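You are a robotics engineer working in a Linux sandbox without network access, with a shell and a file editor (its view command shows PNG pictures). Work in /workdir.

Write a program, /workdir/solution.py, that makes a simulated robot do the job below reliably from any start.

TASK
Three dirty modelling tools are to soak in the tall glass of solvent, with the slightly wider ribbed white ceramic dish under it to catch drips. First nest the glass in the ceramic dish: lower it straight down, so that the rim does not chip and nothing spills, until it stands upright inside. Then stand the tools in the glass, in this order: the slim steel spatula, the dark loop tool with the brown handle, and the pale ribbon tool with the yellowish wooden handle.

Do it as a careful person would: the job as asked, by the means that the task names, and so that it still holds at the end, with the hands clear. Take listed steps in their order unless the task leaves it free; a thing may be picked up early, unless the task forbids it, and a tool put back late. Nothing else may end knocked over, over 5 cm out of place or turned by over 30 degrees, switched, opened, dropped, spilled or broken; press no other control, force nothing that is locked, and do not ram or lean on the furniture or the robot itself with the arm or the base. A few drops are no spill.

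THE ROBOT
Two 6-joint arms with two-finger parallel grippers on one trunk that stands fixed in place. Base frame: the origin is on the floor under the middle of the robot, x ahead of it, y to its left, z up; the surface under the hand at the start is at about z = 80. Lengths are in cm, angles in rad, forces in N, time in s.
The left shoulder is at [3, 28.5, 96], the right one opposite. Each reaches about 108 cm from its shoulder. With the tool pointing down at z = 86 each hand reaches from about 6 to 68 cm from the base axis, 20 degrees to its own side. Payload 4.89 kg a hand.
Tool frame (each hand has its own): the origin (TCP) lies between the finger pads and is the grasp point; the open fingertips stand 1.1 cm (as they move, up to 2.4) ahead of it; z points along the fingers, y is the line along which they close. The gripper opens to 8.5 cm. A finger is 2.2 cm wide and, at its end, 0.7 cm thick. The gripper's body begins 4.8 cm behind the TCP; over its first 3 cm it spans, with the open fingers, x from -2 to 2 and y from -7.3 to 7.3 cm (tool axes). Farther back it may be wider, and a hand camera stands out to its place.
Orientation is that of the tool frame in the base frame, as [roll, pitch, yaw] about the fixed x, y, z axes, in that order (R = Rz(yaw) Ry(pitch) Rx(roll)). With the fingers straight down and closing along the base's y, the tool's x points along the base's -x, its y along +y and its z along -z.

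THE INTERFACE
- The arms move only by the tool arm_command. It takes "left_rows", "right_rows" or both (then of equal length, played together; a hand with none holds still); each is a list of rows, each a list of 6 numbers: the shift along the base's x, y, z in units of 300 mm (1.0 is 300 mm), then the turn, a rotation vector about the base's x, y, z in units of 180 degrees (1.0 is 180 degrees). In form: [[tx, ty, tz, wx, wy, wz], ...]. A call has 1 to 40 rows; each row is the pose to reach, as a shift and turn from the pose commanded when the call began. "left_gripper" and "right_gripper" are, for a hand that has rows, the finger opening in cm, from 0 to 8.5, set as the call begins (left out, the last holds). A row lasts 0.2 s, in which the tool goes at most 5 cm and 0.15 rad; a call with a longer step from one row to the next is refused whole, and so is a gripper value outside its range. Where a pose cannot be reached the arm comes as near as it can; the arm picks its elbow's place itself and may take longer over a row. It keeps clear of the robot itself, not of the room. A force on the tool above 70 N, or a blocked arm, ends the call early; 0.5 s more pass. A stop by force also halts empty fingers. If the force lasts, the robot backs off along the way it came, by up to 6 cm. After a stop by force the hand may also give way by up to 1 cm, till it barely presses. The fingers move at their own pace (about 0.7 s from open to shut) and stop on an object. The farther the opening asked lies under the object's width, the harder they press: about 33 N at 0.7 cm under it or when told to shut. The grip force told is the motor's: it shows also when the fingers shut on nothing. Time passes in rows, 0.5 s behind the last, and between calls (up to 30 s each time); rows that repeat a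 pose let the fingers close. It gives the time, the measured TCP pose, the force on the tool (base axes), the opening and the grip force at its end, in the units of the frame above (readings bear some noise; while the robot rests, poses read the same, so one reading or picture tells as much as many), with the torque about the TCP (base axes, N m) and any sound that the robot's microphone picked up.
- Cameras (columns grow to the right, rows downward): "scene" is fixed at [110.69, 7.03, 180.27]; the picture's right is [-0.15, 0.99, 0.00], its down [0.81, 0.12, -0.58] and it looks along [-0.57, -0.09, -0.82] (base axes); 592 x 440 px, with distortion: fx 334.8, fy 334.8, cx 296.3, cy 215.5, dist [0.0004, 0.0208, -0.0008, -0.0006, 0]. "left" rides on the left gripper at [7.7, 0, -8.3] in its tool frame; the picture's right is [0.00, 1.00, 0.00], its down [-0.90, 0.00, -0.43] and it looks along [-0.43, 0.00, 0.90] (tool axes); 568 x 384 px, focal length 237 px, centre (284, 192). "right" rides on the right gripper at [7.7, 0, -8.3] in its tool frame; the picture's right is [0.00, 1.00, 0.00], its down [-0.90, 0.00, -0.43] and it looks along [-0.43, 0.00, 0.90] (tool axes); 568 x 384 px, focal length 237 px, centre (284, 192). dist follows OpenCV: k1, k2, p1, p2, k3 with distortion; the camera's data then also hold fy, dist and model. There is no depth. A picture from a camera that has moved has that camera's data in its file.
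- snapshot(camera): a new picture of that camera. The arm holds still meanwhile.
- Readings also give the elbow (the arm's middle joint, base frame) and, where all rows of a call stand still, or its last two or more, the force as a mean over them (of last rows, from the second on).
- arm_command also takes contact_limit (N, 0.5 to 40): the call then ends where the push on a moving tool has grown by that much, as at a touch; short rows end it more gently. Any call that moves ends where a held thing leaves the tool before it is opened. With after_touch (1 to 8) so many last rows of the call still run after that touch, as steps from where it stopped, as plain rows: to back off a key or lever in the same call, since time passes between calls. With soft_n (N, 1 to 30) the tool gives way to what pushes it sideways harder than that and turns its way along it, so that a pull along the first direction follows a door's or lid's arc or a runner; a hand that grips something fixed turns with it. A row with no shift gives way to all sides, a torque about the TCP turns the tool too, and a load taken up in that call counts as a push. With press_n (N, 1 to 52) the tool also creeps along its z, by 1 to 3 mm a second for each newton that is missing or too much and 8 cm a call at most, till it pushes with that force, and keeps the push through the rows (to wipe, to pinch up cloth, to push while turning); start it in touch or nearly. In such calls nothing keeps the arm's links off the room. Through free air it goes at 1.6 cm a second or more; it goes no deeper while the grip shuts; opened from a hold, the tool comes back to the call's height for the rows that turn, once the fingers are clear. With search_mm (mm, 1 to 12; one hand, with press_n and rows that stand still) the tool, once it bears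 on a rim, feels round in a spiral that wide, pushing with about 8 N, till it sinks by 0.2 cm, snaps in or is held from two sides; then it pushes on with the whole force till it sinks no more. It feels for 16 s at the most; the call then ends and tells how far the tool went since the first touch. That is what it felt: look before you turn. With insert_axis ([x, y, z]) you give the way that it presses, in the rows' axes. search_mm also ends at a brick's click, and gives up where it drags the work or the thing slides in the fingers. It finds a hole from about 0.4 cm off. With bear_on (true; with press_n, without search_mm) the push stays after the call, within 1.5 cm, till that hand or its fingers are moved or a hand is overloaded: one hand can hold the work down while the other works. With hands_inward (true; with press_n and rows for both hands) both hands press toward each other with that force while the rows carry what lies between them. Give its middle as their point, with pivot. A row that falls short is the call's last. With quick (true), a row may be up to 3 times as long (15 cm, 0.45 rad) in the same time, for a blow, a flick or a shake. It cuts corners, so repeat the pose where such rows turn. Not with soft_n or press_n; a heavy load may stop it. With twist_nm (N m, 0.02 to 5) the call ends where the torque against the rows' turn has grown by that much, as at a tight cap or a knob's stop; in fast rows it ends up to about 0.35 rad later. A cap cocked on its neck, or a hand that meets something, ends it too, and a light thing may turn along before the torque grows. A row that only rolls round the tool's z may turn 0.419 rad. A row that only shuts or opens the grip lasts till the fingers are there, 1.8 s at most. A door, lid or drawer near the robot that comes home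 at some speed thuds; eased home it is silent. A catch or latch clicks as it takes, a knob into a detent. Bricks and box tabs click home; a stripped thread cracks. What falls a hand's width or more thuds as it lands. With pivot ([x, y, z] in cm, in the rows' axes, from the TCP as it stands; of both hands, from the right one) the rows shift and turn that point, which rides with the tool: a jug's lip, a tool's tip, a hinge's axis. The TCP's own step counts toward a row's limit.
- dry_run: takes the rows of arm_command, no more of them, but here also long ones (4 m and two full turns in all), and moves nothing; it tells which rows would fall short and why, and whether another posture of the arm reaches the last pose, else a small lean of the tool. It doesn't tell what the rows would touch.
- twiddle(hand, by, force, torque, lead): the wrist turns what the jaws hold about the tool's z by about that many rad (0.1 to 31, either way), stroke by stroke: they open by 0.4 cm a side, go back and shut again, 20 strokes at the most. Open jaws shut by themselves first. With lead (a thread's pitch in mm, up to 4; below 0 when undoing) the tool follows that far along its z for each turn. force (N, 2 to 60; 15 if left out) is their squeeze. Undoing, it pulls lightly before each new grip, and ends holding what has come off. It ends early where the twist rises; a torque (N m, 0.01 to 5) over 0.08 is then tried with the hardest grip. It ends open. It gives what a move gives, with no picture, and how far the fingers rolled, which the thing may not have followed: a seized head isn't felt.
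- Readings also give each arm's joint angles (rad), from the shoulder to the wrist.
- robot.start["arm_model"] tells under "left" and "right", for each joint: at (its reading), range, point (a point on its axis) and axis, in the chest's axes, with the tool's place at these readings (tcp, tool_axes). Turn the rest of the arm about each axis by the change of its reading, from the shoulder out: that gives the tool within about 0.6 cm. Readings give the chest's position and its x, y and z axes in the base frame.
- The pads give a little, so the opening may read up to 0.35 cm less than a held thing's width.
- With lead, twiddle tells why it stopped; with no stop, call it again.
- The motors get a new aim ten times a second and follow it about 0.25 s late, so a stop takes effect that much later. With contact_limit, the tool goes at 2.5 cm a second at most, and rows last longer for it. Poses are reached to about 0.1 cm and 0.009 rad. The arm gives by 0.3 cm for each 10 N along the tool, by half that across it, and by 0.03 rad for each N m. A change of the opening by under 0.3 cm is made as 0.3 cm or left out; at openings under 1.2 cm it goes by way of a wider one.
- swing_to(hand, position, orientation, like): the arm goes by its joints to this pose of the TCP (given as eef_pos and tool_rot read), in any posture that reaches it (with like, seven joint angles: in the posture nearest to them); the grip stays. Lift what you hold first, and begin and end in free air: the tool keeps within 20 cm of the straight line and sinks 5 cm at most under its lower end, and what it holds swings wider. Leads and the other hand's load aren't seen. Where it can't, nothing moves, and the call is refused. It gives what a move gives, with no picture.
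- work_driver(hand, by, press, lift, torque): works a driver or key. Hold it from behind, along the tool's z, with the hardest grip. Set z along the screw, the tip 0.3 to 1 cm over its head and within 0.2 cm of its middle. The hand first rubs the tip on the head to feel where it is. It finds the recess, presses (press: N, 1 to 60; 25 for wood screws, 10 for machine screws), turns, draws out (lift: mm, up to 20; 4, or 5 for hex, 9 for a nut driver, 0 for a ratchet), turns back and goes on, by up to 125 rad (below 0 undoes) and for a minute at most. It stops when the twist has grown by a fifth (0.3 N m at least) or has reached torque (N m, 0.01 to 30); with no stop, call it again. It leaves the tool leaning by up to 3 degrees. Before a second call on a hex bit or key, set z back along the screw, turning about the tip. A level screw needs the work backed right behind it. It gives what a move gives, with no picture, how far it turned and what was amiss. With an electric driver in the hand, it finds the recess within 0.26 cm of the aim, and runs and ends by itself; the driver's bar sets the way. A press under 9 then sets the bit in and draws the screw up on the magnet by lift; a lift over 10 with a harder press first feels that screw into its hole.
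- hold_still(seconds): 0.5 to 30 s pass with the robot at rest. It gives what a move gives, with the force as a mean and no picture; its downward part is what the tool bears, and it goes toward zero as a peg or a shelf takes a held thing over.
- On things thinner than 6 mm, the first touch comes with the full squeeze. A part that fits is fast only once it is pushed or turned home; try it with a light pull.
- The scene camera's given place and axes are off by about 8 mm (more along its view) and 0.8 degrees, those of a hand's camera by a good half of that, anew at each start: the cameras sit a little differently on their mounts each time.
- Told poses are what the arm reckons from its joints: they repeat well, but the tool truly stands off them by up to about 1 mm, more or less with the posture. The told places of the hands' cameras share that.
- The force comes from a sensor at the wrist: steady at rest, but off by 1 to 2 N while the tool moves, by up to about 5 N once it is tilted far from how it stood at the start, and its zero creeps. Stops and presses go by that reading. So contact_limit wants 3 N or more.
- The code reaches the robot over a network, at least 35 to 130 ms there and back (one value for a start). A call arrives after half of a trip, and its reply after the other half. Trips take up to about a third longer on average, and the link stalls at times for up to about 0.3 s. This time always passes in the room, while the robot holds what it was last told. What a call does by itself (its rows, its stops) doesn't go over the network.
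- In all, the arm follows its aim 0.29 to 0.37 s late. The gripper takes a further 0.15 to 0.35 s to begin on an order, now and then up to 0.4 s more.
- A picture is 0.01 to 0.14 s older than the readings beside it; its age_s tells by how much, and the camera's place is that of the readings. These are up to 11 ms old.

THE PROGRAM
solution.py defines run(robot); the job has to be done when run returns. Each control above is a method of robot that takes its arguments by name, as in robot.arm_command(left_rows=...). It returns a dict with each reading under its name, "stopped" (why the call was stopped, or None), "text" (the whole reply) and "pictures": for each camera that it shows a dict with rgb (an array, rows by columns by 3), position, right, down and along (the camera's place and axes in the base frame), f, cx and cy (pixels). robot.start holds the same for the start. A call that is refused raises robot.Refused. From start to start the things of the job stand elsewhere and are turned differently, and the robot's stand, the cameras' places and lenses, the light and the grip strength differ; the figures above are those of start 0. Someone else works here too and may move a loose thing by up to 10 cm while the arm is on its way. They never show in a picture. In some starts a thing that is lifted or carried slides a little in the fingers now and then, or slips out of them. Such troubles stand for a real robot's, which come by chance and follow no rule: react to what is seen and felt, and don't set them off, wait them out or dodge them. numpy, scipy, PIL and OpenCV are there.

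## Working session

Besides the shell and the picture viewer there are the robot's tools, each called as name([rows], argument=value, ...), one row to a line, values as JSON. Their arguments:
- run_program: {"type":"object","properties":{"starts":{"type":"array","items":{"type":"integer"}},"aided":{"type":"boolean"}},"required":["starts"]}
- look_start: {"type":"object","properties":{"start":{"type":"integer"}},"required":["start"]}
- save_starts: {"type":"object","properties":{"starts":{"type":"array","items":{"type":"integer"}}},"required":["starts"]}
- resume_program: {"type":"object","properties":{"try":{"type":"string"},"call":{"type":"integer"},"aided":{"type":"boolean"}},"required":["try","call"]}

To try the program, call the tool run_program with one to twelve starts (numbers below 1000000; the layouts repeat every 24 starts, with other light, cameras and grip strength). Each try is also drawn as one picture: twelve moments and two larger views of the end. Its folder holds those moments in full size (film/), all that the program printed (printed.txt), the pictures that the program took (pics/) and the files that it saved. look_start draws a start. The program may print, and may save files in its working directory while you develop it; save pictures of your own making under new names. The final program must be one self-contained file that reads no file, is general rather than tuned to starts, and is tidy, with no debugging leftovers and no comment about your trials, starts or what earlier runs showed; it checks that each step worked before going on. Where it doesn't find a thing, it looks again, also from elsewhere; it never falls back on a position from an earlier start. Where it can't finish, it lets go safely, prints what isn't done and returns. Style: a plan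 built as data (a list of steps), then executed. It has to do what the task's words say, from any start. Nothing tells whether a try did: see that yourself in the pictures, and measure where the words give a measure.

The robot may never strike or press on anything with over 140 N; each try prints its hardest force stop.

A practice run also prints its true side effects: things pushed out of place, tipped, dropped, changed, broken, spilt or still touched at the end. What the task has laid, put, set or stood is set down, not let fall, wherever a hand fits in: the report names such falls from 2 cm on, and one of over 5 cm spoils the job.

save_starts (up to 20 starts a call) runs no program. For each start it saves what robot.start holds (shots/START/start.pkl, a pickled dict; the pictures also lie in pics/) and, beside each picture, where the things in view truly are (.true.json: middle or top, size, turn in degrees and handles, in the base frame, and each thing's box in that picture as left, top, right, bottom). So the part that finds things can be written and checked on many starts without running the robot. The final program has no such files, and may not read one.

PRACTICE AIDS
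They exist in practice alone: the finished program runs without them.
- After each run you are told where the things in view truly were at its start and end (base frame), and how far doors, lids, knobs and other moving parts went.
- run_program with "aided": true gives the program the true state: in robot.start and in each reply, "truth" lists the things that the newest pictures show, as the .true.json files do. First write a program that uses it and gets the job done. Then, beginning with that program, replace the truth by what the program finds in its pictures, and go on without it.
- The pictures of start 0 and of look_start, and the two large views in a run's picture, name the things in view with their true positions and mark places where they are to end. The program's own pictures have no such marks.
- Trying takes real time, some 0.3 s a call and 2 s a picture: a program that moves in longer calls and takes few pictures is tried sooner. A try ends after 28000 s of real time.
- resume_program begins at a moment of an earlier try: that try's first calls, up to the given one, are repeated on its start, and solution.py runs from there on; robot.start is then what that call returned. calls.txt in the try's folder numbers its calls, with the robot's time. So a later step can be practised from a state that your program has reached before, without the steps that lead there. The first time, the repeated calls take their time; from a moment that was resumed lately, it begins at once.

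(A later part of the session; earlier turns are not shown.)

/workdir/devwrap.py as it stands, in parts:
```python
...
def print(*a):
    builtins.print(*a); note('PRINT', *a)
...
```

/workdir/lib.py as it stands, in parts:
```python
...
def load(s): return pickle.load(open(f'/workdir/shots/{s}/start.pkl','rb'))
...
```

```bash
cd /workdir; cat src/c_cam.py src/e_map.py; cat devwrap.py mk.sh ed.py; cat t38.py
```

```text
# ---------------------------------------------------------------- the hand cameras

CAMERA_AT = np.array([7.7, 0.0, -8.3])       # in the tool frame
CAMERA_AXES = unit([[0, 1, 0], [-0.9026, 0, -0.4305], [-0.4305, 0, 0.9026]]).T
BENCH_COLOUR = np.array([150.0, 105.0, 55.0])


class Camera:
    """What the survey learns of a hand's camera: how it sits (turn, then shift) and its colour cast."""

    def __init__(self):
        self.mount = np.zeros(6)
        self.cast = np.ones(3)


class Picture:
    """A hand camera's picture, with a mask (free) of where the robot is not in the way."""

    def __init__(self, camera, data, robot_balls):
        self.camera, self.mount = camera, camera.mount
        self.rgb = np.uint8(data["rgb"])[..., :3]
        self.told_axes = np.column_stack([data["right"], data["down"], data["along"]])
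        self.told_position = np.array(data["position"], float)
        self.f, self.centre = data["f"], np.array([data["cx"], data["cy"]]) - 0.5
        self.grey = self.rgb @ np.float32([0.3, 0.5, 0.2])
        self.robot_balls = robot_balls
        self.free = self.clear_of(robot_balls, 0.3 if self.mount.any() else 0.9)

    @property
    def axes(self):
        return self.told_axes @ turn(self.mount[:3])

    @property
    def position(self):
        return self.told_position + self.told_axes @ self.mount[3:]

    def tones(self):
        """Lightness (as a logarithm), redness and yellowness of each pixel."""
        red, green, blue = np.moveaxis(self.rgb / self.camera.cast, -1, 0)
        total = red + green + blue + 15
        return np.float32(np.stack([np.log(total), (red - green) / total, (green - blue) / total], axis=-1))

    def rays(self, pixels):
        local = (np.asarray(pixels, float) - self.centre) / self.f
        return unit(np.concatenate([local, np.ones_like(local[..., :1])], axis=-1)) @ self.axes.T

    def project(self, points):
        local = (points - self.position) @ self.axes
        return self.centre + self.f * local[..., :2] / np.maximum(local[..., 2:], 1e-3)

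    def on_level(self, pixels, z):
        """Where the pixels' rays meet the height z."""
        rays = self.rays(pixels)
        reach = (z - self.position[2]) / np.minimum(rays[..., 2], -1e-3)
        return self.position + rays * reach[..., None]

    def clear_of(self, balls, margin):
        """A mask of the pixels that show none of these balls."""
        height, width = self.grey.shape
        rays = self.rays(np.stack(np.meshgrid(np.arange(0.5, width, 2), np.arange(0.5, height, 2)), axis=-1))
        offsets, radii = balls[:, :3] - self.position, balls[:, 3] + margin
        gaps = np.linalg.norm(offsets, axis=1)
        ahead = offsets @ self.axes[:, 2] > radii
        hit = rays.astype(np.float32) @ offsets[ahead].T.astype(np.float32) > np.sqrt(gaps[ahead] ** 2 - radii[ahead] ** 2)
        return cv2.resize((~hit.any(axis=-1)).astype(np.uint8), (width, height), interpolation=cv2.INTER_NEAREST)

    def sample(self, image, points):
        """The image's values at these places in the room, and where the picture does show them."""
        pixels = self.project(points).reshape(-1, 2)
        rows = np.resize(pixels, (len(pixels) // 1024 + 1, 1024, 2)).astype(np.float32)
        values = cv2.remap(image, rows, None, cv2.INTER_LINEAR, borderMode=cv2.BORDER_REPLICATE)
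        seen = cv2.remap(self.free, rows, None, cv2.INTER_NEAREST)
        shape = points.shape[:-1]
        return (values.reshape(-1, *image.shape[2:])[:len(pixels)].reshape(shape + image.shape[2:]),
                seen.ravel()[:len(pixels)].reshape(shape) > 0)


def crossing(a, pixels_a, b, pixels_b):
    """Where the rays of two pictures pass each other, and by how many pixels they miss."""
    u, v, base = a.rays(pixels_a), b.rays(pixels_b), b.position - a.position
    normal = np.cross(u, v)
    square = np.sum(normal ** 2, axis=1) + 1e-9
    s, t = (np.sum(np.cross(base, ray) * normal, axis=1) / square for ray in (v, u))
    points = (a.position + s[:, None] * u + b.position + t[:, None] * v) / 2
    return points, a.f * (normal @ base) / np.sqrt(square) / np.maximum((s + t) / 2, 1.0)


def calibrate(pictures, cameras):
    """Refine both cameras' mounts so that rays to the same marks meet, and the table is flat."""
    sift = cv2.SIFT_create(1500, contrastThreshold=0.012, enable_precise_upscale=True)
    marks = [sift.detectAndCompute(np.uint8(255 * (p.grey / 255) ** 0.7), cv2.erode(p.free, np.ones((9, 9))))
             for p in pictures]
    pairs = []
    for (a, (keys_a, traits_a)), (b, (keys_b, traits_b)) in itertools.combinations(zip(pictures, marks), 2):
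        if not 6 < np.linalg.norm(a.position - b.position) < 50 or min(len(keys_a), len(keys_b)) < 20:
            continue
        matches = [m for m, n in cv2.BFMatcher().knnMatch(traits_a, traits_b, k=2) if m.distance < 0.75 * n.distance]
        if len(matches) < 15:
            continue
        in_a = np.array([keys_a[m.queryIdx].pt for m in matches])
        in_b = np.array([keys_b[m.trainIdx].pt for m in matches])
        points, miss = crossing(a, in_a, b, in_b)
        good = (np.abs(miss) < 9) & (points[:, 2] > TABLE_Z - 4) & (points[:, 2] < TABLE_Z + 32)
        pairs.append((a, in_a[good], b, in_b[good]))
    if sum(len(pair[1]) for pair in pairs) < 200:
        raise Failed("the survey pictures share too few marks to calibrate the cameras")

    def errors(x, on_table):
        for camera, values in zip(cameras, x.reshape(2, 6)):
            camera.mount[:] = values * np.repeat([0.01, 0.5], 3)
        points, miss = (np.concatenate(part) for part in zip(*(crossing(*pair) for pair in pairs)))
        return np.r_[miss, 1.5 * (points[on_table, 2] - TABLE_Z), 0.5 * x], points

    x, on_table = np.zeros(12), []
    for tolerance in (2.0, 0.6, 0.4):
        x = optimize.least_squares(lambda v: errors(v, on_table)[0], x, loss="cauchy", f_scale=tolerance,
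                                   max_nfev=15).x
        on_table = np.abs(errors(x, on_table)[1][:, 2] - TABLE_Z) < 0.7
    for picture in pictures:
        picture.free = picture.clear_of(picture.robot_balls, 0.3)


def balance_colours(pictures, cameras):
    """Take each camera's colour cast from how it shows the bare table in front of the robot."""
    table = level_grid((25, -40), (50, 40), 1.0, TABLE_Z)
    for camera in cameras:
        samples = [p.sample(p.rgb, table) for p in pictures if p.camera is camera]
        colours = np.float32(np.vstack([values[seen] for values, seen in samples]))
        cast = np.median(colours / (colours.sum(axis=1, keepdims=True) + 1), axis=0) / BENCH_COLOUR
        camera.cast = cast / cast.mean()


# ---------------------------------------------------------------- the shape of the bench

SWEEP = np.arange(TABLE_Z - 1.5, TABLE_Z + 34, 0.5)


def sweep(picture, partners):
    """Surface points for every other pixel (NaN where unsure), from the height at which pictures agree."""
    def texture(p):
        image = np.log(cv2.GaussianBlur(p.grey, (0, 0), 0.9) + 10)
        return np.where(p.free > 0, image, np.nan).astype(np.float32)

    def mean(image):
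        return cv2.sepFilter2D(image, -1, window, window)

    def lens(p):
        return np.array([[p.f, 0, p.centre[0]], [0, p.f, p.centre[1]], [0, 0, 1]]) @ p.axes.T

    window = np.float32([1, 2, 3, 3, 3, 2, 1]) / 15
    own = texture(picture)[::2, ::2]
    own_mean = mean(own)
    own_spread = mean(own * own) - own_mean ** 2
    to_rays = np.linalg.inv(lens(picture)) @ np.diag([2, 2, 1])
    agreement = np.empty((len(partners), len(SWEEP), *own.shape), np.float32)
    for row, partner in zip(agreement, partners):
        image = texture(partner)
        for level, z in enumerate(SWEEP):
            plane = np.eye(3) + np.outer(picture.position - partner.position, UP) / (z - picture.position[2])
            warped = cv2.warpPerspective(image, lens(partner) @ plane @ to_rays, own.shape[::-1],
                                         flags=cv2.INTER_LINEAR | cv2.WARP_INVERSE_MAP, borderValue=np.nan)
            centre = mean(warped)
            spread = mean(warped * warped) - centre ** 2
            row[level] = (mean(warped * own) - centre * own_mean) / np.sqrt((spread + 5e-5) * (own_spread + 5e-5))
    agreement[np.isnan(agreement)] = 0
    agreement.sort(axis=0)
    score = agreement[-2:].mean(axis=0)
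    best = np.clip(score.argmax(axis=0), 1, len(SWEEP) - 2)
    below, peak, above = (np.take_along_axis(score, best[None] + k, 0)[0] for k in (-1, 0, 1))
    z = SWEEP[best] + 0.25 * np.clip((above - below) / np.maximum(2 * peak - above - below, 1e-4), -1, 1)
    rival = np.max([np.where(np.abs(level - z) > 2.5, layer, -1) for level, layer in zip(SWEEP, score)], axis=0)
    pixels = 2.0 * np.stack(np.meshgrid(np.arange(own.shape[1]), np.arange(own.shape[0])), axis=-1)
    points = picture.on_level(pixels, z)
    points[(peak < 0.6) | (1 - peak > 0.7 * (1 - rival)) | (picture.rays(pixels)[..., 2] > -0.45)] = np.nan
    return points


def surface_points(pictures):
    """The points on which the sweeps of several pictures agree."""
    def partners(p):
        rest = [o for o in pictures if np.linalg.norm(o.position - p.position) > 4]
        return sorted(rest, key=lambda o: np.linalg.norm(o.position - p.position))[:4]

    sweeps = [sweep(p, partners(p)) for p in pictures]
    cloud = []
    for picture, points in zip(pictures, sweeps):
        points = points[np.isfinite(points[..., 2])]
        votes = np.zeros(len(points))
        for witness, theirs in zip(pictures, sweeps):
            column, row = np.round(np.clip(witness.project(points) / 2, -1, 999)).astype(int).T
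            inside = (column >= 0) & (row >= 0) & (column < theirs.shape[1]) & (row < theirs.shape[0])
            behind = np.full(len(points), np.nan)
            behind[inside] = points[inside, 2] - theirs[row[inside], column[inside], 2]
            votes += (np.abs(behind) < 0.7) - 0.5 * (behind > 2.5)
        cloud.append(points[votes >= 2])
    return np.vstack(cloud)


class Bench:
    """What things can lie on (a height map) and how far each place is from anything solid."""

    LOW, HIGH, CELL = np.array([12.0, -75.0, 78.0]), np.array([120.0, 80.0, 122.0]), 0.5
    BERTH = 3.0           # how much more room a wary move leaves to things that stand up

    def __init__(self, cloud):
        shape = tuple(np.int32((self.HIGH - self.LOW) / self.CELL))
        counts = np.histogramdd(cloud, shape, list(zip(self.LOW, self.HIGH)))[0].astype(np.float32)
        heights = self.LOW[2] + self.CELL * (np.arange(shape[2]) + 0.5)
        self.ground, seen = self.lowest_layer(counts, heights)
        self.extent = ndimage.binary_fill_holes(cv2.morphologyEx(np.uint8(seen), cv2.MORPH_CLOSE, np.ones((25, 25))))
        above = np.float32(heights) - np.float32(self.ground[..., None])
        raised = counts * (above > 1.8)
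        clumps, _ = ndimage.label(ndimage.uniform_filter(raised, 3) * 27 > 2.5, np.ones((3, 3, 3)))
        tall = (clumps > 0) & (raised > 0)
        tall[tall] = (np.bincount(clumps[tall], raised[tall]) > 250)[clumps[tall]]
        solid = ndimage.maximum_filter1d(tall, 4, axis=2, origin=-2) | self.props(tall, above)
        to_ground, to_things = self.clearance(above > 0), self.clearance(~solid)
        self.free = [np.minimum(to_ground, to_things - berth) for berth in (0, self.BERTH)]

    @staticmethod
    def clearance(free):
        """How far each cell is from the nearest one that is not free, found layer by layer and then upward."""
        level = np.dstack([cv2.distanceTransform(np.uint8(layer), cv2.DIST_L2, cv2.DIST_MASK_PRECISE).clip(0, 40)
                           for layer in np.moveaxis(free, 2, 0)])
        rises = np.arange(-40.0, 41.0)[None, None]
        return Bench.CELL * np.sqrt(ndimage.grey_erosion(level ** 2, structure=-rises ** 2, mode="nearest"))

    @staticmethod
    def props(tall, above):
        """Room for legs too thin to be seen, under and round whatever seems to hover near the ground."""
        hovering = tall & (above > 4) & (above < 13)
        under = np.logical_or.accumulate(hovering[..., ::-1], axis=2)[..., ::-1]
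        return ndimage.binary_dilation(under, cv2.getStructuringElement(cv2.MORPH_ELLIPSE, (7, 7))[..., None]) & (above < 9)

    @staticmethod
    def lowest_layer(counts, heights):
        """The median height of the low points round each cell; gaps take after their neighbours."""
        low = np.cumsum(ndimage.uniform_filter(counts[..., heights < TABLE_Z + 10], (3, 3, 1)), axis=2)
        median = heights[0] + Bench.CELL * (np.clip(
            (low[..., -1:] / 2 - low[..., :-1]) / (np.diff(low, axis=2) + 1e-6), 0, 1).sum(axis=2) + 0.5)
        seen = ndimage.binary_opening(low[..., -1] > 0.8, np.ones((3, 3)))
        nearest = ndimage.distance_transform_edt(~seen, return_distances=False, return_indices=True)
        ground = ndimage.median_filter(median[tuple(nearest)], 7)
        return np.where(ground < TABLE_Z + 0.6, TABLE_Z, ground), seen

    def cells(self, points):
        return np.moveaxis((points - self.LOW[:points.shape[-1]]) / self.CELL - 0.5, -1, 0)

    def height(self, points):
        points = np.asarray(points)
        return ndimage.map_coordinates(self.ground, self.cells(points[..., :2].reshape(-1, 2)),
                                       order=1, mode="nearest").reshape(points.shape[:-1])

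    def covers(self, points):
        return ndimage.map_coordinates(self.extent, self.cells(points[..., :2]), order=0)

    def distance(self, points, wary=False):
        inside = np.clip(points, self.LOW, self.HIGH)
        distance = ndimage.map_coordinates(self.free[wary], self.cells(inside), order=1, mode="nearest")
        return distance - self.CELL / 2 + np.maximum(points[..., 2] - self.HIGH[2], 0)

    def in_sight(self, eye, points):
        """Whether nothing solid stands between the eye and each point."""
        toward = unit(eye - points)
        return np.all([self.distance(points + toward * reach) > 0.6 for reach in np.arange(3.0, 30.0, 2.0)], axis=0)


# ======== development wrapper (not part of the final program)
import pickle, time, traceback, builtins
np.set_printoptions(precision=2, suppress=True, linewidth=200)
_out = open('log.txt', 'w'); _log = []; _state = dict(job=None, stack=[], truth={}, t0=time.time())
def note(*a):
    j = _state['job']; _out.write('%5.0f %4.0f ' % (j.body.now['t'] if j else 0, time.time() - _state['t0']) + ' '.join(map(str, a)) + '\n'); _out.flush()
def print(*a):
    builtins.print(*a); note('PRINT', *a)
def _fmt(v):
    if isinstance(v, Rod): return 'Rod(%s butt %s tip %s %.2f)' % (v.tool.name[:6], v.butt, v.tip, v.score)
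    if isinstance(v, (Tool, Vessel)): return v.name
    if isinstance(v, Insertion): return 'Ins(az %d tilt %d least %.2f)' % (np.degrees(np.arctan2(v.R[1, 0], v.R[0, 0])), np.degrees(np.arccos(-v.R[2, 2])), v.least)
    if isinstance(v, Grasp): return 'Grasp(%s %.1f lean %d twist %d)' % (v.hand, v.grip, round(np.degrees(v.lean)), round(np.degrees(v.twist))) + _fmt(v.rod)
    if isinstance(v, GlassPlan): return 'GP(%s %.1f az %d %d)' % (v.hand, v.height, *[np.degrees(np.arctan2(R[1, 0], R[0, 0])) for R in (v.pick, v.place)])
    if isinstance(v, dict): return _fmt(list(v.values()))
    if isinstance(v, (tuple, list)): return '(' + ', '.join(_fmt(x) for x in v) + ')'
    if isinstance(v, float): return '%.2f' % v
    if isinstance(v, np.ndarray) and v.size > 6: return '[..]'
    return str(v)
def _trace(owner, name, show=True):
    f = owner[name] if isinstance(owner, dict) else getattr(owner, name)
    def g(*a, **k):
        _state['stack'].append(name)
        try:
            r = f(*a, **k)
            if show and not (name == 'fit_rod' and {'merit', 'examine', 'standing_in', 'in_fingers'} & set(_state['stack'])): note(' ' * len(_state['stack']), name, [x.name for x in a if isinstance(x, (Tool, Vessel))] or '', '->', _fmt(r), show(a) if callable(show) else '')
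            return r
        finally: _state['stack'].pop()
    owner.__setitem__(name, g) if isinstance(owner, dict) else setattr(owner, name, g)
def _tr(name):
    t = _state['truth'].get(name); return 'TRUE %s yaw %s tilt %s z %s' % (t['centre'], t['yaw'], t['tilt'], t['foot_top_z']) if t else ''
_trace(Job, 'plan_glass')
for _n in ('plan_grasp', 'plan_insertion', 'fit_rod', 'lying_candidates'): _trace(globals(), _n, _n != 'lying_candidates' and (_n != 'fit_rod' or (lambda a: '')))
for _n in ('survey_pictures', 'find_tool', 'pick_up', 'insert', 'take_glass', 'carry_glass', 'locate', 'check_nested', 'look_into_glass', 'merit', 'carry_tool', 'lay_down'):
    if hasattr(Job, _n): _trace(Job, _n, _n in ('pick_up', 'insert', 'carry_tool', 'lay_down'))
_trace(Job, 'examine', lambda a: ('guess', _fmt(a[1]), _tr(a[1].tool.name)))
_trace(globals(), 'plan_laying')
_trace(globals(), 'fit_rim', lambda a: [np.round(rim_score(p, a[1], a[2]), 2) for p in a[0]] if len(a) > 3 else ''); _trace(Job, 'glass_slide'); _trace(globals(), 'in_fingers')
_trace(Job, 'sight', lambda a: (a[0].room.rims[a[1]], _tr('tall glass' if a[1] is GLASS else 'spirit dish')))
_trace(Job, 'stands', lambda a: _tr(a[1].name)); _trace(globals(), 'standing_in')
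_trace(Body, 'feel', lambda a: (a[0].pose(a[1])[0] - a[2], a[0].now[a[1] + '_ft_force'], a[0].opening(a[1])))
_trace(Body, 'grip')
_command = Body.command
def _cmd(self, hand, rows, **o):
    r = _command(self, hand, rows, **o); _state['calls'] = _state.get('calls', 0) + 1
    if r and 'as was asked' not in r: note('STOP call', _state['calls'], hand, r, self.pose(hand)[0], self.opening(hand), self.now.get('sound'))
    return r
Body.command = _cmd
_init = Job.__init__
def _new(self, robot):
    _init(self, robot); _state['job'] = self; snap = robot.snapshot
    class R:
        def snapshot(_, camera):
            x = snap(camera=camera); _state['calls'] = _state.get('calls', 0) + 1
            d = dict(x['pictures'][camera]); d['rgb'] = cv2.imencode('.png', np.asarray(d['rgb']))[1]
            tag = 'survey' if 'survey_pictures' in _state['stack'] and self.room.bench is None else '/'.join(_state['stack'])
            _log.append(dict(tag=tag, cam=camera, pic=d, now={k: v for k, v in self.body.now.items() if k not in ('pictures', 'arm_model', 'text', 'truth')}, truth=x.get('truth')))
            if tag != 'survey': note('    pic', len(_log) - 1, 'call', _state['calls'], camera, tag, self.body.pose(camera)[0])
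            for t in x.get('truth') or []:
                o = _state['truth'].get(t['name'])
                if o and not t['name'].startswith(('clay cr', 'clay pe', 'clay co')) and np.linalg.norm(np.subtract(o['centre'], t['centre'])) > .25: note('      MOVED', t['name'], t['centre'], t.get('yaw'), t.get('tilt'), t.get('foot_top_z'))
                _state['truth'][t['name']] = t
            return x
    self.robot = R()
Job.__init__ = _new
_run = run
def run(robot):
    try: _run(robot)
    except Exception: note(traceback.format_exc()); raise
    finally:
        j = _state['job']; pickle.dump(_log, open('log.pkl', 'wb'))
        pickle.dump({h: c.mount for h, c in j.cameras.items()}, open('mounts.pkl', 'wb'))
        if j.room.bench: pickle.dump({k: (np.float16(v) if k == 'free' else v) for k, v in j.room.bench.__dict__.items()}, open('bench.pkl', 'wb'))
cat src/*.py devwrap.py > solution.py
def sub(f,a,b,n=1):
    f='/workdir/src/'+f; s=open(f).read(); assert s.count(a)>=1,(f,a); assert n==0 or s.count(a)==1,('twice',a); open(f,'w').write(s.replace(a,b))
def between(f,a,b,new):
    f='/workdir/src/'+f; s=open(f).read(); i=s.index(a); j=s.index(b,i) if b else len(s); open(f,'w').write(s[:i]+new+s[j:])
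import re,glob,sys
for f in sorted(sum([glob.glob('runs/%s_start*/log.txt'%n) for n in sys.argv[1:]],[])):
    cur=None; out=[]
    L=open(f).read().split('\n')
    for i,l in enumerate(L):
        m=re.search(r'plan_grasp  -> Grasp\((\w+) ([\d.]+) lean (\d+) twist (-?\d+)\)Rod\((\w+)',l)
        if m: cur=[m.group(5)[:1],m.group(1)[0],m.group(2),m.group(3),m.group(4)]; out.append(cur); n=0
        if cur is None: continue
        if 'pick_up  ->' in l:
            cur.append('w='+L[i-1].split('->')[1].strip())
            fl=[x for x in L[i-3:i] if 'feel' in x][-1]; cur.append('T' if 'True' in fl else 'noTouch'); cur.append('dz=%.2f'%(float(re.findall(r'-?\d+\.\d*',fl.split('(array(')[1])[2])-1.2) if '(array(' in fl else '')
        if 'STOP' in l: cur.append('LOST@'+re.search(r'call (\d+)',l).group(1)+'/'+l.split()[0])
        if 'insert  ->' in l: cur.append('ok')
    print(f[5:-8].ljust(14),' | '.join(' '.join(c) for c in out))
```

```bash
cd /workdir; cat exp0.py; echo ------; cat exp1.py; python t38.py 017 018 019 020; ls runs | tail -30
```

```text
np.set_printoptions(precision=2, suppress=True, linewidth=200)
import pickle
ST = pickle.load(open('/workdir/shots/0/start.pkl', 'rb')) if False else None
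class B(Body):
    def __init__(s, robot): s.robot = robot; s.now = robot.start
def report(b, hand, tag, cam=None):
    x = b.robot.snapshot(camera=cam or hand)
    t = [t for t in x.get('truth') or [] if 'ribbon' in t['name']]
    print(tag, 't=%.1f' % b.now['t'], b.pose(hand)[0], 'w', b.opening(hand), 'gf', b.now[hand + '_grip_force'], b.now[hand + '_ft_force'], [(u['centre'], u['yaw'], u['tilt'], u['foot_top_z']) for u in t])
------
def see(b, h):
    return [t for t in b.robot.snapshot(camera=h)['truth'] if 'ribbon' in t['name']][0]
def place(b, h, roll=0, lean=53, along=2.2):
    t = see(b, h)
    az = np.radians(t['yaw']); az += np.pi * (np.cos(az - b.az) < 0); b.az = az
    axis = heading(az); c = np.array(t['centre'])
    slope = max(0, (t['foot_top_z'][1] - t['foot_top_z'][0] - 1.15)) / 16
    g = c - axis * (8 - along) + UP * slope * (8 - along)
    R = turn(axis * np.radians(roll)) @ leaning(az, np.radians(lean))
    p = g - R @ np.array([-1.1, 0, 2.4])
    b.grip(h, 2.7)
    b.move(h, p + UP * 1.5, R, step=1.0)
    b.feel(h, p - UP * 1.6, R, step=0.12)
    print('placed', c, t['yaw'], t['tilt'], 'depth %.2f' % (p - b.pose(h)[0])[2])
    return b.pose(h)
def run(robot):
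    b = B(robot); h = 'left'; b.az = np.radians(-43)
    for offs in ([0] * 6, [0.4, -0.4] * 3):
        p, R = place(b, h)
        for off in offs:
            if off: b.move(h, p + R[:, 1] * off + UP * 0.05, step=0.3, ease=False)
            w = b.grip(h, 0.0); t = see(b, h)
            b.grip(h, 2.7); u = see(b, h)
            print(' off', off, 'w', w, 'tilt', t['tilt'], 'after', u['centre'], u['yaw'], u['tilt'])
        b.move(h, p + UP * 2.5, step=1.0)
019_start11    s r 5.0 53 0 w=0.55 T dz=0.04 ok | d l 1.4 66 0 w=0.76 T dz=0.14 ok | p l 2.0 53 0 w=0.76 T dz=-0.31 ok
019_start122   s r 5.0 53 0 w=0.55 T dz=-0.07 ok | d l 1.4 66 0 w=0.78 T dz=-0.23 ok | p l 2.0 53 0 w=1.29 T dz=-0.85 LOST@206/654 | p r 2.0 45 0 w=1.41 T dz=0.19 ok
019_start127   s r 5.0 53 0 w=0.56 T dz=-0.06 ok | d l 1.4 66 0 w=0.77 T dz=-0.01 ok | p l 2.0 53 0 w=0.77 T dz=0.00 ok
019_start130   s r 5.0 53 0 w=0.56 T dz=-0.15 ok | d l 1.4 66 0 w=0.77 T dz=0.04 ok | p l 2.0 53 0 w=1.33 T dz=-0.67 ok
019_start137   s l 5.0 53 0 w=0.56 T dz=-0.12 ok | d l 1.4 45 0 w=0.76 T dz=-0.10 | d l 1.4 66 0 w=0.76 T dz=0.16 ok | p l 2.0 53 0 w=0.80 T dz=-0.83 ok
019_start143   s r 5.0 53 0 w=0.57 T dz=-0.09 LOST@117/270 | s r 5.0 53 0 w=0.57 T dz=-0.08 ok | d l 1.4 66 0 w=0.75 T dz=0.17 ok | p l 2.0 53 0 w=1.32 T dz=-0.29 ok
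019_start19    s r 5.0 53 0 w=0.55 T dz=-0.07 ok | d l 1.4 60 0 w=0.75 T dz=-0.19 ok | p l 2.0 53 0 w=1.28 T dz=-0.08
019_start4     s r 5.0 53 0 w=0.55 T dz=-0.02 ok | d l 1.4 66 0 w=0.78 T dz=0.02 ok | p l 2.0 53 0 w=1.29 T dz=-0.02 ok
020_start48    s r 5.0 53 0 w=0.56 T dz=-0.23 ok | d l 1.4 66 0 w=0.76 T dz=-0.03 ok | p l 2.0 53 0 w=1.32 T dz=-0.02 ok
020_start49    s r 5.0 53 0 w=0.56 T dz=-0.23 ok | d l 1.4 66 0 w=0.76 T dz=0.03 ok | p l 2.0 53 0 w=1.32 T dz=-0.41 ok
020_start51    s r 5.0 53 0 w=0.55 T dz=-0.17 ok | d l 1.4 66 0 w=0.78 T dz=0.00 ok | p l 2.0 53 0 w=1.37 T dz=-0.62 LOST@212/670 | p r 2.0 53 0 w=0.67 T dz=-0.04 LOST@231/745 | p r 2.0 53 0 w=1.48 T dz=-0.25 LOST@261/863 ok
020_start53    s r 5.0 53 0 w=0.56 T dz=-0.19 ok | d l 1.4 66 0 w=0.76 T dz=0.07 ok | p l 2.0 53 0 w=1.32 T dz=-0.48 ok
020_start54    s r 5.0 53 0 w=0.56 T dz=-0.04 ok | d l 1.4 66 0 w=0.76 T dz=-0.07 ok | p l 2.0 53 0 w=0.79 T dz=-0.85 ok
020_start56    s r 5.0 53 0 w=0.56 T dz=-0.19 ok | d l 1.4 66 0 w=0.77 T dz=0.03 LOST@162/425 | d l 1.4 66 0 w=0.77 T dz=0.01 ok | p l 2.0 53 0 w=1.28 T dz=0.06 LOST@222/682 | p l 2.0 53 0 w=1.41 T dz=0.37 LOST@241/766 | p r 2.0 35 0 w=1.28 T dz=0.22 | p r 2.0 53 0 w=0.77 T dz=0.14 ok
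020_start57    s r 5.0 53 0 w=0.57 T dz=-0.01 ok | d l 1.4 66 0 w=0.76 T dz=-0.07 ok | p l 2.0 53 0 w=0.76 T dz=-0.57 ok
020_start60    s r 5.0 53 0 w=0.56 T dz=-0.08 ok | d l 1.4 66 0 w=0.76 T dz=0.04 ok | p l 2.0 53 0 w=1.39 T dz=-0.28 LOST@207/620 | p l 2.0 53 0 w=1.39 T dz=0.10 LOST@231/718 | p l 2.0 53 0 w=1.39 T dz=-0.02 LOST@248/786 | p l 2.0 45 0 w=1.45 T dz=0.29 LOST@266/851 | p l 4.0 35 0 w=1.45 T dz=0.08 | p l 2.0 53 0 w=1.39 T dz=-0.03 ok
014_start9
015_start0
015_start1
016_start11
016_start14
016_start19
016_start4
017_start4
018_start4
019_start11
019_start122
019_start127
019_start130
019_start137
019_start143
019_start19
019_start4
020_start48
020_start49
020_start51
020_start53
020_start54
020_start56
020_start57
020_start60
021_start60
022_start60
023_start60
024_start49
025_start49
```

```bash
cd /workdir; for r in 021_start60 022_start60 023_start60 024_start49 025_start49; do echo == $r; cat runs/$r/printed.txt | cut -c1-200; done; grep -n "ribbon" shots/1/pics/*scene*.true.json | head -3; python - <<'E'
import json,glob
f=glob.glob('shots/1/pics/*scene*.true.json')[0]
d=json.load(open(f))
for t in (d if isinstance(d,list) else d.get('things',d)):
    if 'ribbon' in str(t): print(t)
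E
```

```text
== 021_start60
start t=783.4 [80.1  47.81 82.32] w 1.39 gf 21.1 [0.6, -2.4, 2.0] [([86.1, 42.4, 80.4], -42.0, 14, [79.8, 81.0])]
still t=784.8 [80.1  47.81 82.32] w 1.39 gf 20.3 [0.9, -2.5, 2.1] [([86.1, 42.4, 80.4], -42.0, 14, [79.8, 81.0])]
still t=786.1 [80.1  47.81 82.32] w 1.39 gf 20.5 [0.6, -2.5, 2.1] [([86.1, 42.4, 80.4], -42.0, 14, [79.8, 81.0])]
still t=787.4 [80.1  47.81 82.32] w 1.39 gf 21.0 [0.7, -2.6, 2.1] [([86.1, 42.4, 80.4], -42.0, 14, [79.8, 81.0])]
still t=788.7 [80.1  47.81 82.32] w 1.39 gf 21.1 [0.6, -2.8, 2.0] [([86.1, 42.4, 80.4], -42.0, 14, [79.8, 81.0])]
still t=790.1 [80.1  47.81 82.32] w 1.39 gf 20.9 [0.6, -2.7, 2.1] [([86.1, 42.4, 80.4], -42.0, 14, [79.8, 81.0])]
still t=791.4 [80.1  47.81 82.32] w 1.39 gf 21.3 [0.6, -2.9, 2.2] [([86.1, 42.4, 80.4], -42.0, 14, [79.8, 81.0])]
up None t=792.5 [80.07 47.82 82.67] w 1.39 gf 20.8 [0.5, -3.0, 0.4] [([86.1, 42.4, 80.7], -42.0, 14, [80.1, 81.3])]
up None t=793.6 [80.08 47.84 83.1 ] w 1.39 gf 21.6 [0.3, -3.0, -0.1] [([86.1, 42.4, 81.1], -42.0, 14, [80.5, 81.7])]
up None t=794.8 [80.09 47.82 83.46] w 1.39 gf 20.4 [0.8, -3.0, -0.5] [([86.1, 42.4, 81.5], -42.0, 14, [80.9, 82.1])]
up None t=795.9 [80.1  47.82 83.88] w 1.39 gf 20.5 [0.7, -3.3, 0.2] [([86.1, 42.4, 81.9], -42.0, 14, [81.3, 82.5])]
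up None t=797.0 [80.1  47.83 84.26] w 1.39 gf 20.8 [0.5, -2.8, -0.2] [([86.1, 42.4, 82.3], -42.0, 14, [81.7, 82.9])]
up None t=798.1 [80.12 47.82 84.68] w 1.39 gf 20.9 [0.6, -2.7, 0.1] [([86.1, 42.4, 82.7], -42.0, 14, [82.1, 83.3])]
up None t=799.3 [80.1  47.81 85.08] w 1.39 gf 20.5 [0.7, -2.9, -0.2] [([86.1, 42.4, 83.1], -42.0, 14, [82.5, 83.7])]
up None t=800.4 [80.12 47.82 85.45] w 1.39 gf 20.9 [0.7, -2.7, -0.1] [([86.1, 42.4, 83.5], -42.0, 14, [82.9, 84.1])]
still t=803.1 [80.12 47.82 85.46] w 1.39 gf 20.1 [0.7, -2.8, -0.1] [([86.1, 42.4, 83.5], -42.0, 14, [82.9, 84.1])]
still t=805.8 [80.12 47.82 85.46] w 1.39 gf 21.0 [0.7, -2.7, 0.1] [([86.1, 42.4, 83.5], -42.0, 14, [82.9, 84.1])]
still t=808.6 [80.12 47.82 85.46] w 1.39 gf 20.6 [0.6, -2.6, -0.2] [([86.1, 42.4, 83.5], -42.0, 14, [82.9, 84.1])]
still t=811.3 [80.12 47.82 85.46] w 1.39 gf 20.9 [0.9, -2.7, 0.1] [([86.1, 42.4, 83.5], -42.0, 14, [82.9, 84.1])]
still t=814.0 [80.12 47.82 85.46] w 1.39 gf 20.7 [0.6, -2.8, -0.1] [([86.1, 42.4, 83.5], -42.0, 14, [82.8, 84.1])]
still t=816.7 [80.12 47.82 85.46] w 1.39 gf 20.5 [0.7, -2.3, -0.1] [([86.1, 42.4, 83.5], -42.0, 14, [82.8, 84.1])]
== 022_start60
slow None t=784.9 [80.08 47.81 83.31] w 1.39 gf 20.8 [0.6, -3.0, 0.0] [([86.1, 42.4, 81.4], -42.0, 14, [80.8, 82.0])]
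slow None t=786.8 [79.62 48.26 84.87] w 1.39 gf 20.5 [0.9, -3.2, 0.0] [([85.6, 42.8, 82.9], -42.0, 14, [82.3, 83.5])]
slow None t=788.6 [78.94 48.83 85.66] w 1.39 gf 20.4 [0.9, -3.0, 0.5] [([84.9, 43.4, 83.7], -42.0, 14, [83.1, 84.3])]
slow None t=790.1 [78.32 49.39 86.11] w 1.39 gf 20.3 [1.1, -2.9, 0.2] [([84.3, 44.0, 84.1], -42.0, 14, [83.5, 84.7])]
slow None t=791.4 [77.75 49.94 86.6 ] w 1.39 gf 20.7 [0.5, -3.2, 0.0] [([83.8, 44.5, 84.6], -42.0, 14, [84.0, 85.2])]
step 1.0 None t=793.3 [80.13 47.83 85.38] w 1.39 gf 20.7 [0.2, -2.6, 0.6] [([86.1, 42.4, 83.4], -42.0, 14, [82.8, 84.0])]
step 1.0 None t=796.3 [74.12 53.12 85.32] w 1.39 gf 20.8 [1.1, -3.2, 0.3] [([80.2, 47.7, 83.3], -42.0, 14, [82.7, 83.9])]
step 1.0 None t=799.0 [80.14 47.84 85.26] w 1.39 gf 20.5 [0.4, -3.0, 0.5] [([86.2, 42.4, 83.3], -42.0, 14, [82.7, 83.9])]
step 1.0 None t=801.9 [74.75 41.88 85.32] w 1.39 gf 20.8 [1.0, -2.4, 0.2] [([80.8, 36.5, 83.4], -42.0, 14, [82.7, 84.0])]
step 1.0 None t=804.6 [80.08 47.78 85.35] w 1.39 gf 20.6 [0.4, -3.1, 0.2] [([86.1, 42.4, 83.4], -42.0, 14, [82.7, 84.0])]
step 2.5 None t=806.2 [80.03 47.84 85.33] w 1.39 gf 20.7 [0.4, -3.1, 0.1] [([86.1, 42.4, 83.3], -42.0, 14, [82.7, 84.0])]
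step 2.5 None t=808.1 [74.21 53.14 85.33] w 1.39 gf 20.8 [1.4, -2.6, 0.5] [([80.3, 47.8, 83.3], -42.0, 14, [82.7, 84.0])]
step 2.5 None t=810.0 [80.11 47.81 85.29] w 1.39 gf 21.1 [0.3, -2.3, 0.4] [([86.1, 42.4, 83.3], -42.0, 14, [82.7, 84.0])]
step 2.5 None t=811.9 [74.75 41.87 85.36] w 1.39 gf 20.7 [0.6, -2.3, 0.1] [([80.8, 36.5, 83.4], -42.0, 14, [82.7, 84.0])]
step 2.5 None t=813.9 [80.05 47.82 85.33] w 1.39 gf 20.8 [0.2, -3.1, 0.3] [([86.1, 42.4, 83.3], -42.0, 14, [82.7, 84.0])]
== 023_start60
orig None t=785.7 [77.77 49.91 86.6 ] w 1.39 gf 21.0 [0.9, -2.9, -0.1] [([83.8, 44.5, 84.6], -42.0, 14, [83.9, 85.2])]
left_grip_width: 1.39
left_grip_force: 21.0
left_joint angles: [-0.567, 0.674, 0.0, 1.822, 2.834, 0.7, 2.002]
left_elbow: [28.68, 55.7, 129.18]
right_eef_pos: [37.97, -50.01, 119.95]
right_tool_rot: [3.14, 0.007, -3.14]
right_ft_force: [-0.5, -0.6, 0.8]
right_torque: [0.11, -0.1, 0.03]
right_grip_width: 8.48
right_grip_force: 0.0
right_joint angles: [-0.668, -0.44, 0.0, 1.763, 1.328, 1.566, -0.668]
right_elbow: [-7.7, -30.3, 134.51]
left joints allow a turn about the tool's z of: [5.061, -1.047]
chest position: [-0.0, -0.0, 95.99]
chest axes: [[1.0, 0.0, 0.0], [0.0, 1.0, 0.0], [0.0, 0.0, 1.0]]
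== 024_start49
roll 15 off 0 before [93.6  6.  86.4] -44.0 15 depth 0.12 w 1.48 1.48 tilt 13 rise 1.0
roll -15 off 0 before [93.7  6.  86.4] -45.0 15 depth 0.11 w 0.0 0.0 tilt 6 rise 0.0
roll 25 off 0 before [93.9  6.4 86.4] -33.0 17 depth -0.65 w 0.0 0.0 tilt 17 rise 0.0
roll -25 off 0 before [94.1  6.2 86.4] -34.0 17 depth -0.17 w 0.0 0.0 tilt 14 rise 0.1
roll 0 off 0.5 before [95.   8.6 86.5] -3.0 25 depth -1.47 w 0.0 0.0 tilt 25 rise 0.0
roll 0 off -0.5 before [95.   8.6 86.5] -3.0 25 depth -2.62 w 0.0 0.0 tilt 25 rise 0.0
roll 0 off 0 before [95.   8.6 86.5] -3.0 25 depth -3.45 w 0.0 0.0 tilt 25 rise 0.0
roll 15 off 0 before [95.   8.6 86.5] -3.0 25 depth 0.07 w 0.0 0.0 tilt 18 rise 0.0
roll -15 off 0 before [94.4  6.8 86.5] -34.0 17 depth 0.26 w 0.68 0.64 tilt 74 rise 1.2
roll 25 off 0 before [94.5  6.7 86.5] -37.0 17 depth -0.01 w 0.0 0.0 tilt 15 rise 0.0
roll -25 off 0 before [93.9  6.2 86.5] -54.0 15 depth -0.04 w 0.0 0.0 tilt 16 rise 0.0
== 025_start49
placed [93.6  6.  86.4] -44.0 15 depth 0.54
 off 0 w 1.28 tilt 27 after [93.7, 6.1, 86.4] -44.0 15
 off 0 w 1.28 tilt 27 after [93.8, 6.1, 86.4] -43.0 15
 off 0 w 0.8 tilt 93 after [93.3, 5.6, 86.6] -44.0 141
 off 0 w 0.76 tilt 97 after [93.7, 5.7, 86.4] -42.0 171
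 off 0 w 1.48 tilt 173 after [93.8, 5.8, 86.4] -44.0 170
 off 0 w 1.48 tilt 170 after [93.8, 5.9, 86.4] -44.0 170
placed [93.8  5.9 86.4] -44.0 170 depth 0.34
 off 0.4 w 1.48 tilt 171 after [93.8, 5.6, 86.4] -43.0 171
 off -0.4 w 1.48 tilt 169 after [94.2, 5.9, 86.4] -46.0 170
 off 0.4 w 1.48 tilt 171 after [94.0, 5.6, 86.4] -41.0 171
 off -0.4 w 1.48 tilt 171 after [94.3, 5.8, 86.4] -45.0 171
 off 0.4 w 1.48 tilt 170 after [94.2, 5.6, 86.4] -41.0 171
 off -0.4 w 1.48 tilt 171 after [94.5, 5.7, 86.4] -45.0 171
1:{"time_s": 0.0, "things": [{"name": "tall glass", "centre": [29.1, -20.2, 87.5], "size": [6.4, 6.2, 15.0], "yaw": -176.0, "tilt": 0, "foot_top_z": [80.0, 95.0], "box": [238, 147, 260, 190]}, {"name": "spirit dish", "centre": [27.1, 18.5, 82.3], "size": [9.0, 8.8, 4.6], "yaw": 143.0, "tilt": 0, "foot_top_z": [80.0, 84.6], "box": [343, 181, 370, 207]}, {"name": "steel spatula", "centre": [59.5, -8.8, 85.8], "size": [16.0, 0.8, 0.6], "yaw": -95.0, "tilt": 0, "foot_top_z": [85.5, 86.1], "box": [229, 236, 277, 250]}, {"name": "dark loop tool", "centre": [92.4, 14.7, 86.8], "size": [11.2, 1.7, 0.8], "yaw": -69.0, "tilt": 5, "foot_top_z": [86.3, 87.4], "box": [277, 364, 326, 376]}, {"name": "pale ribbon tool", "centre": [93.6, 6.0, 86.4], "size": [16.0, 1.5, 0.8], "yaw": -43.0, "tilt": 15, "foot_top_z": [85.0, 87.8], "box": [233, 345, 293, 386]}, {"name": "long-nosed pliers", "centre": [64.3, 20.8, 87.1], "size": [18.6, 3.8, 1.1], "yaw": -121.0, "tilt": 0, "foot_top_z": [86.5, 87.6], "box": [320, 257, 376, 294]}, {"name": "pliers arm", "centre": [67.6, 21.7, 87.1], "moves": "turns", "axis": [0.0, 0.0, -1.0], "pivot": [63.8, 18.2, 86.5], "now": 0.0, "shut_open": [0.0, 32.0], "box": [320, 256, 367, 303]}, {"name": "bamboo board", "centre": [73.8, 15.2, 86.0], "size": [23.5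, 35.0, 1.1], "yaw": -69.0, "tilt": 0, "foot_top_z": [85.5, 86.6], "box": [271, 245, 380, 374]}]}
{'name': 'pale ribbon tool', 'centre': [93.6, 6.0, 86.4], 'size': [16.0, 1.5, 0.8], 'yaw': -43.0, 'tilt': 15, 'foot_top_z': [85.0, 87.8], 'box': [233, 345, 293, 386]}
```

```bash
cd /workdir; grep -n "plan_insertion\|STOP\|PRINT\|MOVED pale" runs/020_start51/log.txt | cut -c1-220 | tail -32; for r in runs/019_start* runs/020_start*; do echo $r $(grep -B12 "insert  ->" $r/log.txt | grep -o "Ins(az [-0-9]*" | tr '\n' ' '); done
```

```text
79:  294  538    plan_insertion  -> Ins(az -29 tilt 27 least 0.48) 
87:  307  567    plan_insertion  -> Ins(az -30 tilt 26 least 1.22) 
114:  432  819    plan_insertion  -> Ins(az 165 tilt 18 least 1.12) 
115:  432  822    plan_insertion  -> Ins(az 149 tilt 18 least 1.12) 
127:  467  869    plan_insertion  -> Ins(az 165 tilt 18 least 1.08) 
133:  482  896    plan_insertion  -> Ins(az 164 tilt 18 least 1.10) 
141:  491  913    plan_insertion  -> Ins(az 164 tilt 16 least 1.42) 
165:  602 1138    plan_insertion  -> Ins(az 134 tilt 9 least -1.50) 
166:  602 1145    plan_insertion  -> Ins(az 119 tilt 9 least -1.50) 
178:  652 1196    plan_insertion  -> Ins(az -56 tilt 29 least -0.66) 
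180:  670 1221 STOP call 212 left stopped in row 19 (left hand): the held thing left the tool; the commanded pose is now the measured one [44.57  8.58 89.36] 0.0 None
181:  670 1221 PRINT Trying to stand the pale ribbon tool in the glass: stopped in row 19 (left hand): the held thing left the tool; the commanded pose is now the measured one.
184:  682 1236       MOVED pale ribbon tool [44.1, 15.0, 80.4] 104.0 14 [79.8, 81.0]
188:  692 1276    plan_insertion  -> Ins(az 16 tilt 14 least -0.81) 
189:  692 1280    plan_insertion  -> Ins(az 178 tilt 16 least -1.50) 
201:  745 1325 STOP call 231 right stopped in row 4 (right hand): the held thing left the tool; the commanded pose is now the measured one [46.01  7.47 85.04] 0.0 None
202:  745 1325 PRINT Trying to stand the pale ribbon tool in the glass: stopped in row 4 (right hand): the held thing left the tool; the commanded pose is now the measured one.
205:  761 1346       MOVED pale ribbon tool [43.8, 14.8, 80.4] 106.0 9 [79.8, 81.0]
209:  779 1387    plan_insertion  -> Ins(az 31 tilt 14 least -0.81) 
210:  779 1390    plan_insertion  -> Ins(az -166 tilt 17 least -1.50) 
222:  832 1437    plan_insertion  -> Ins(az -41 tilt 30 least -1.50) 
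225:  841 1452       MOVED pale ribbon tool [38.0, 8.9, 84.4] 120.0 9 [83.5, 85.3]
228:  841 1454    plan_insertion  -> Ins(az -41 tilt 30 least -1.50) 
231:  857 1474       MOVED pale ribbon tool [26.6, 12.1, 109.3] -8.0 82 [101.3, 117.2]
237:  857 1477    plan_insertion  -> Ins(az -41 tilt 31 least -1.50) 
238:  863 1484 STOP call 261 right stopped in row 8 (right hand): the held thing left the tool; the commanded pose is now the measured one [ 26.9   10.85 112.96] 0.0 None
244:  885 1508       MOVED pale ribbon tool [4.7, 24.5, 80.1] 141.0 174 [79.6, 80.6]
257:  912 1547 PRINT Trying to stand the pale ribbon tool in the glass: the pale ribbon tool is not to be seen in the glass.
365: 1636 2873 PRINT Trying to stand the pale ribbon tool in the glass: the pale ribbon tool is nowhere to be seen.
469: 2307 3993 PRINT Trying to stand the pale ribbon tool in the glass: the pale ribbon tool is nowhere to be seen.
586: 3122 5410 PRINT Trying to stand the pale ribbon tool in the glass: the pale ribbon tool is nowhere to be seen.
587: 3149 5440 PRINT Not done: stand the pale ribbon tool in the glass; take the hands clear.
runs/019_start11 Ins(az -89 Ins(az -89 Ins(az 89 Ins(az 90 Ins(az 116 Ins(az 116
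runs/019_start122 Ins(az -44 Ins(az -45 Ins(az 105 Ins(az 105 Ins(az -11 Ins(az -26
runs/019_start127 Ins(az -75 Ins(az -75 Ins(az 90 Ins(az 89 Ins(az 117 Ins(az 116
runs/019_start130 Ins(az -90 Ins(az -90 Ins(az 105 Ins(az 104 Ins(az -56 Ins(az -86
runs/019_start137 Ins(az -45 Ins(az -44 Ins(az 165 Ins(az 164 Ins(az -56 Ins(az -72
runs/019_start143 Ins(az -119 Ins(az -119 Ins(az 74 Ins(az 74 Ins(az 43 Ins(az 59
runs/019_start19 Ins(az -15 Ins(az -15 Ins(az 15
runs/019_start4 Ins(az -74 Ins(az -75 Ins(az 89 Ins(az 74 Ins(az 103 Ins(az 103
runs/020_start48 Ins(az -59 Ins(az -59 Ins(az 105 Ins(az 104 Ins(az 132 Ins(az 132
runs/020_start49 Ins(az -119 Ins(az -120 Ins(az 59 Ins(az 74 Ins(az 41 Ins(az 55
runs/020_start51 Ins(az -29 Ins(az -30 Ins(az 164 Ins(az 164 Ins(az -41
runs/020_start53 Ins(az -90 Ins(az -90 Ins(az 75 Ins(az 74 Ins(az 70 Ins(az 42
runs/020_start54 Ins(az -119 Ins(az -119 Ins(az 59 Ins(az 74 Ins(az -71 Ins(az -87
runs/020_start56 Ins(az -60 Ins(az -60 Ins(az 134 Ins(az 134 Ins(az -48 Ins(az -48
runs/020_start57 Ins(az -90 Ins(az -89 Ins(az 104 Ins(az 103 Ins(az -57 Ins(az -57
runs/020_start60 Ins(az -105 Ins(az -105 Ins(az 74 Ins(az 75 Ins(az 63 Ins(az 64
```

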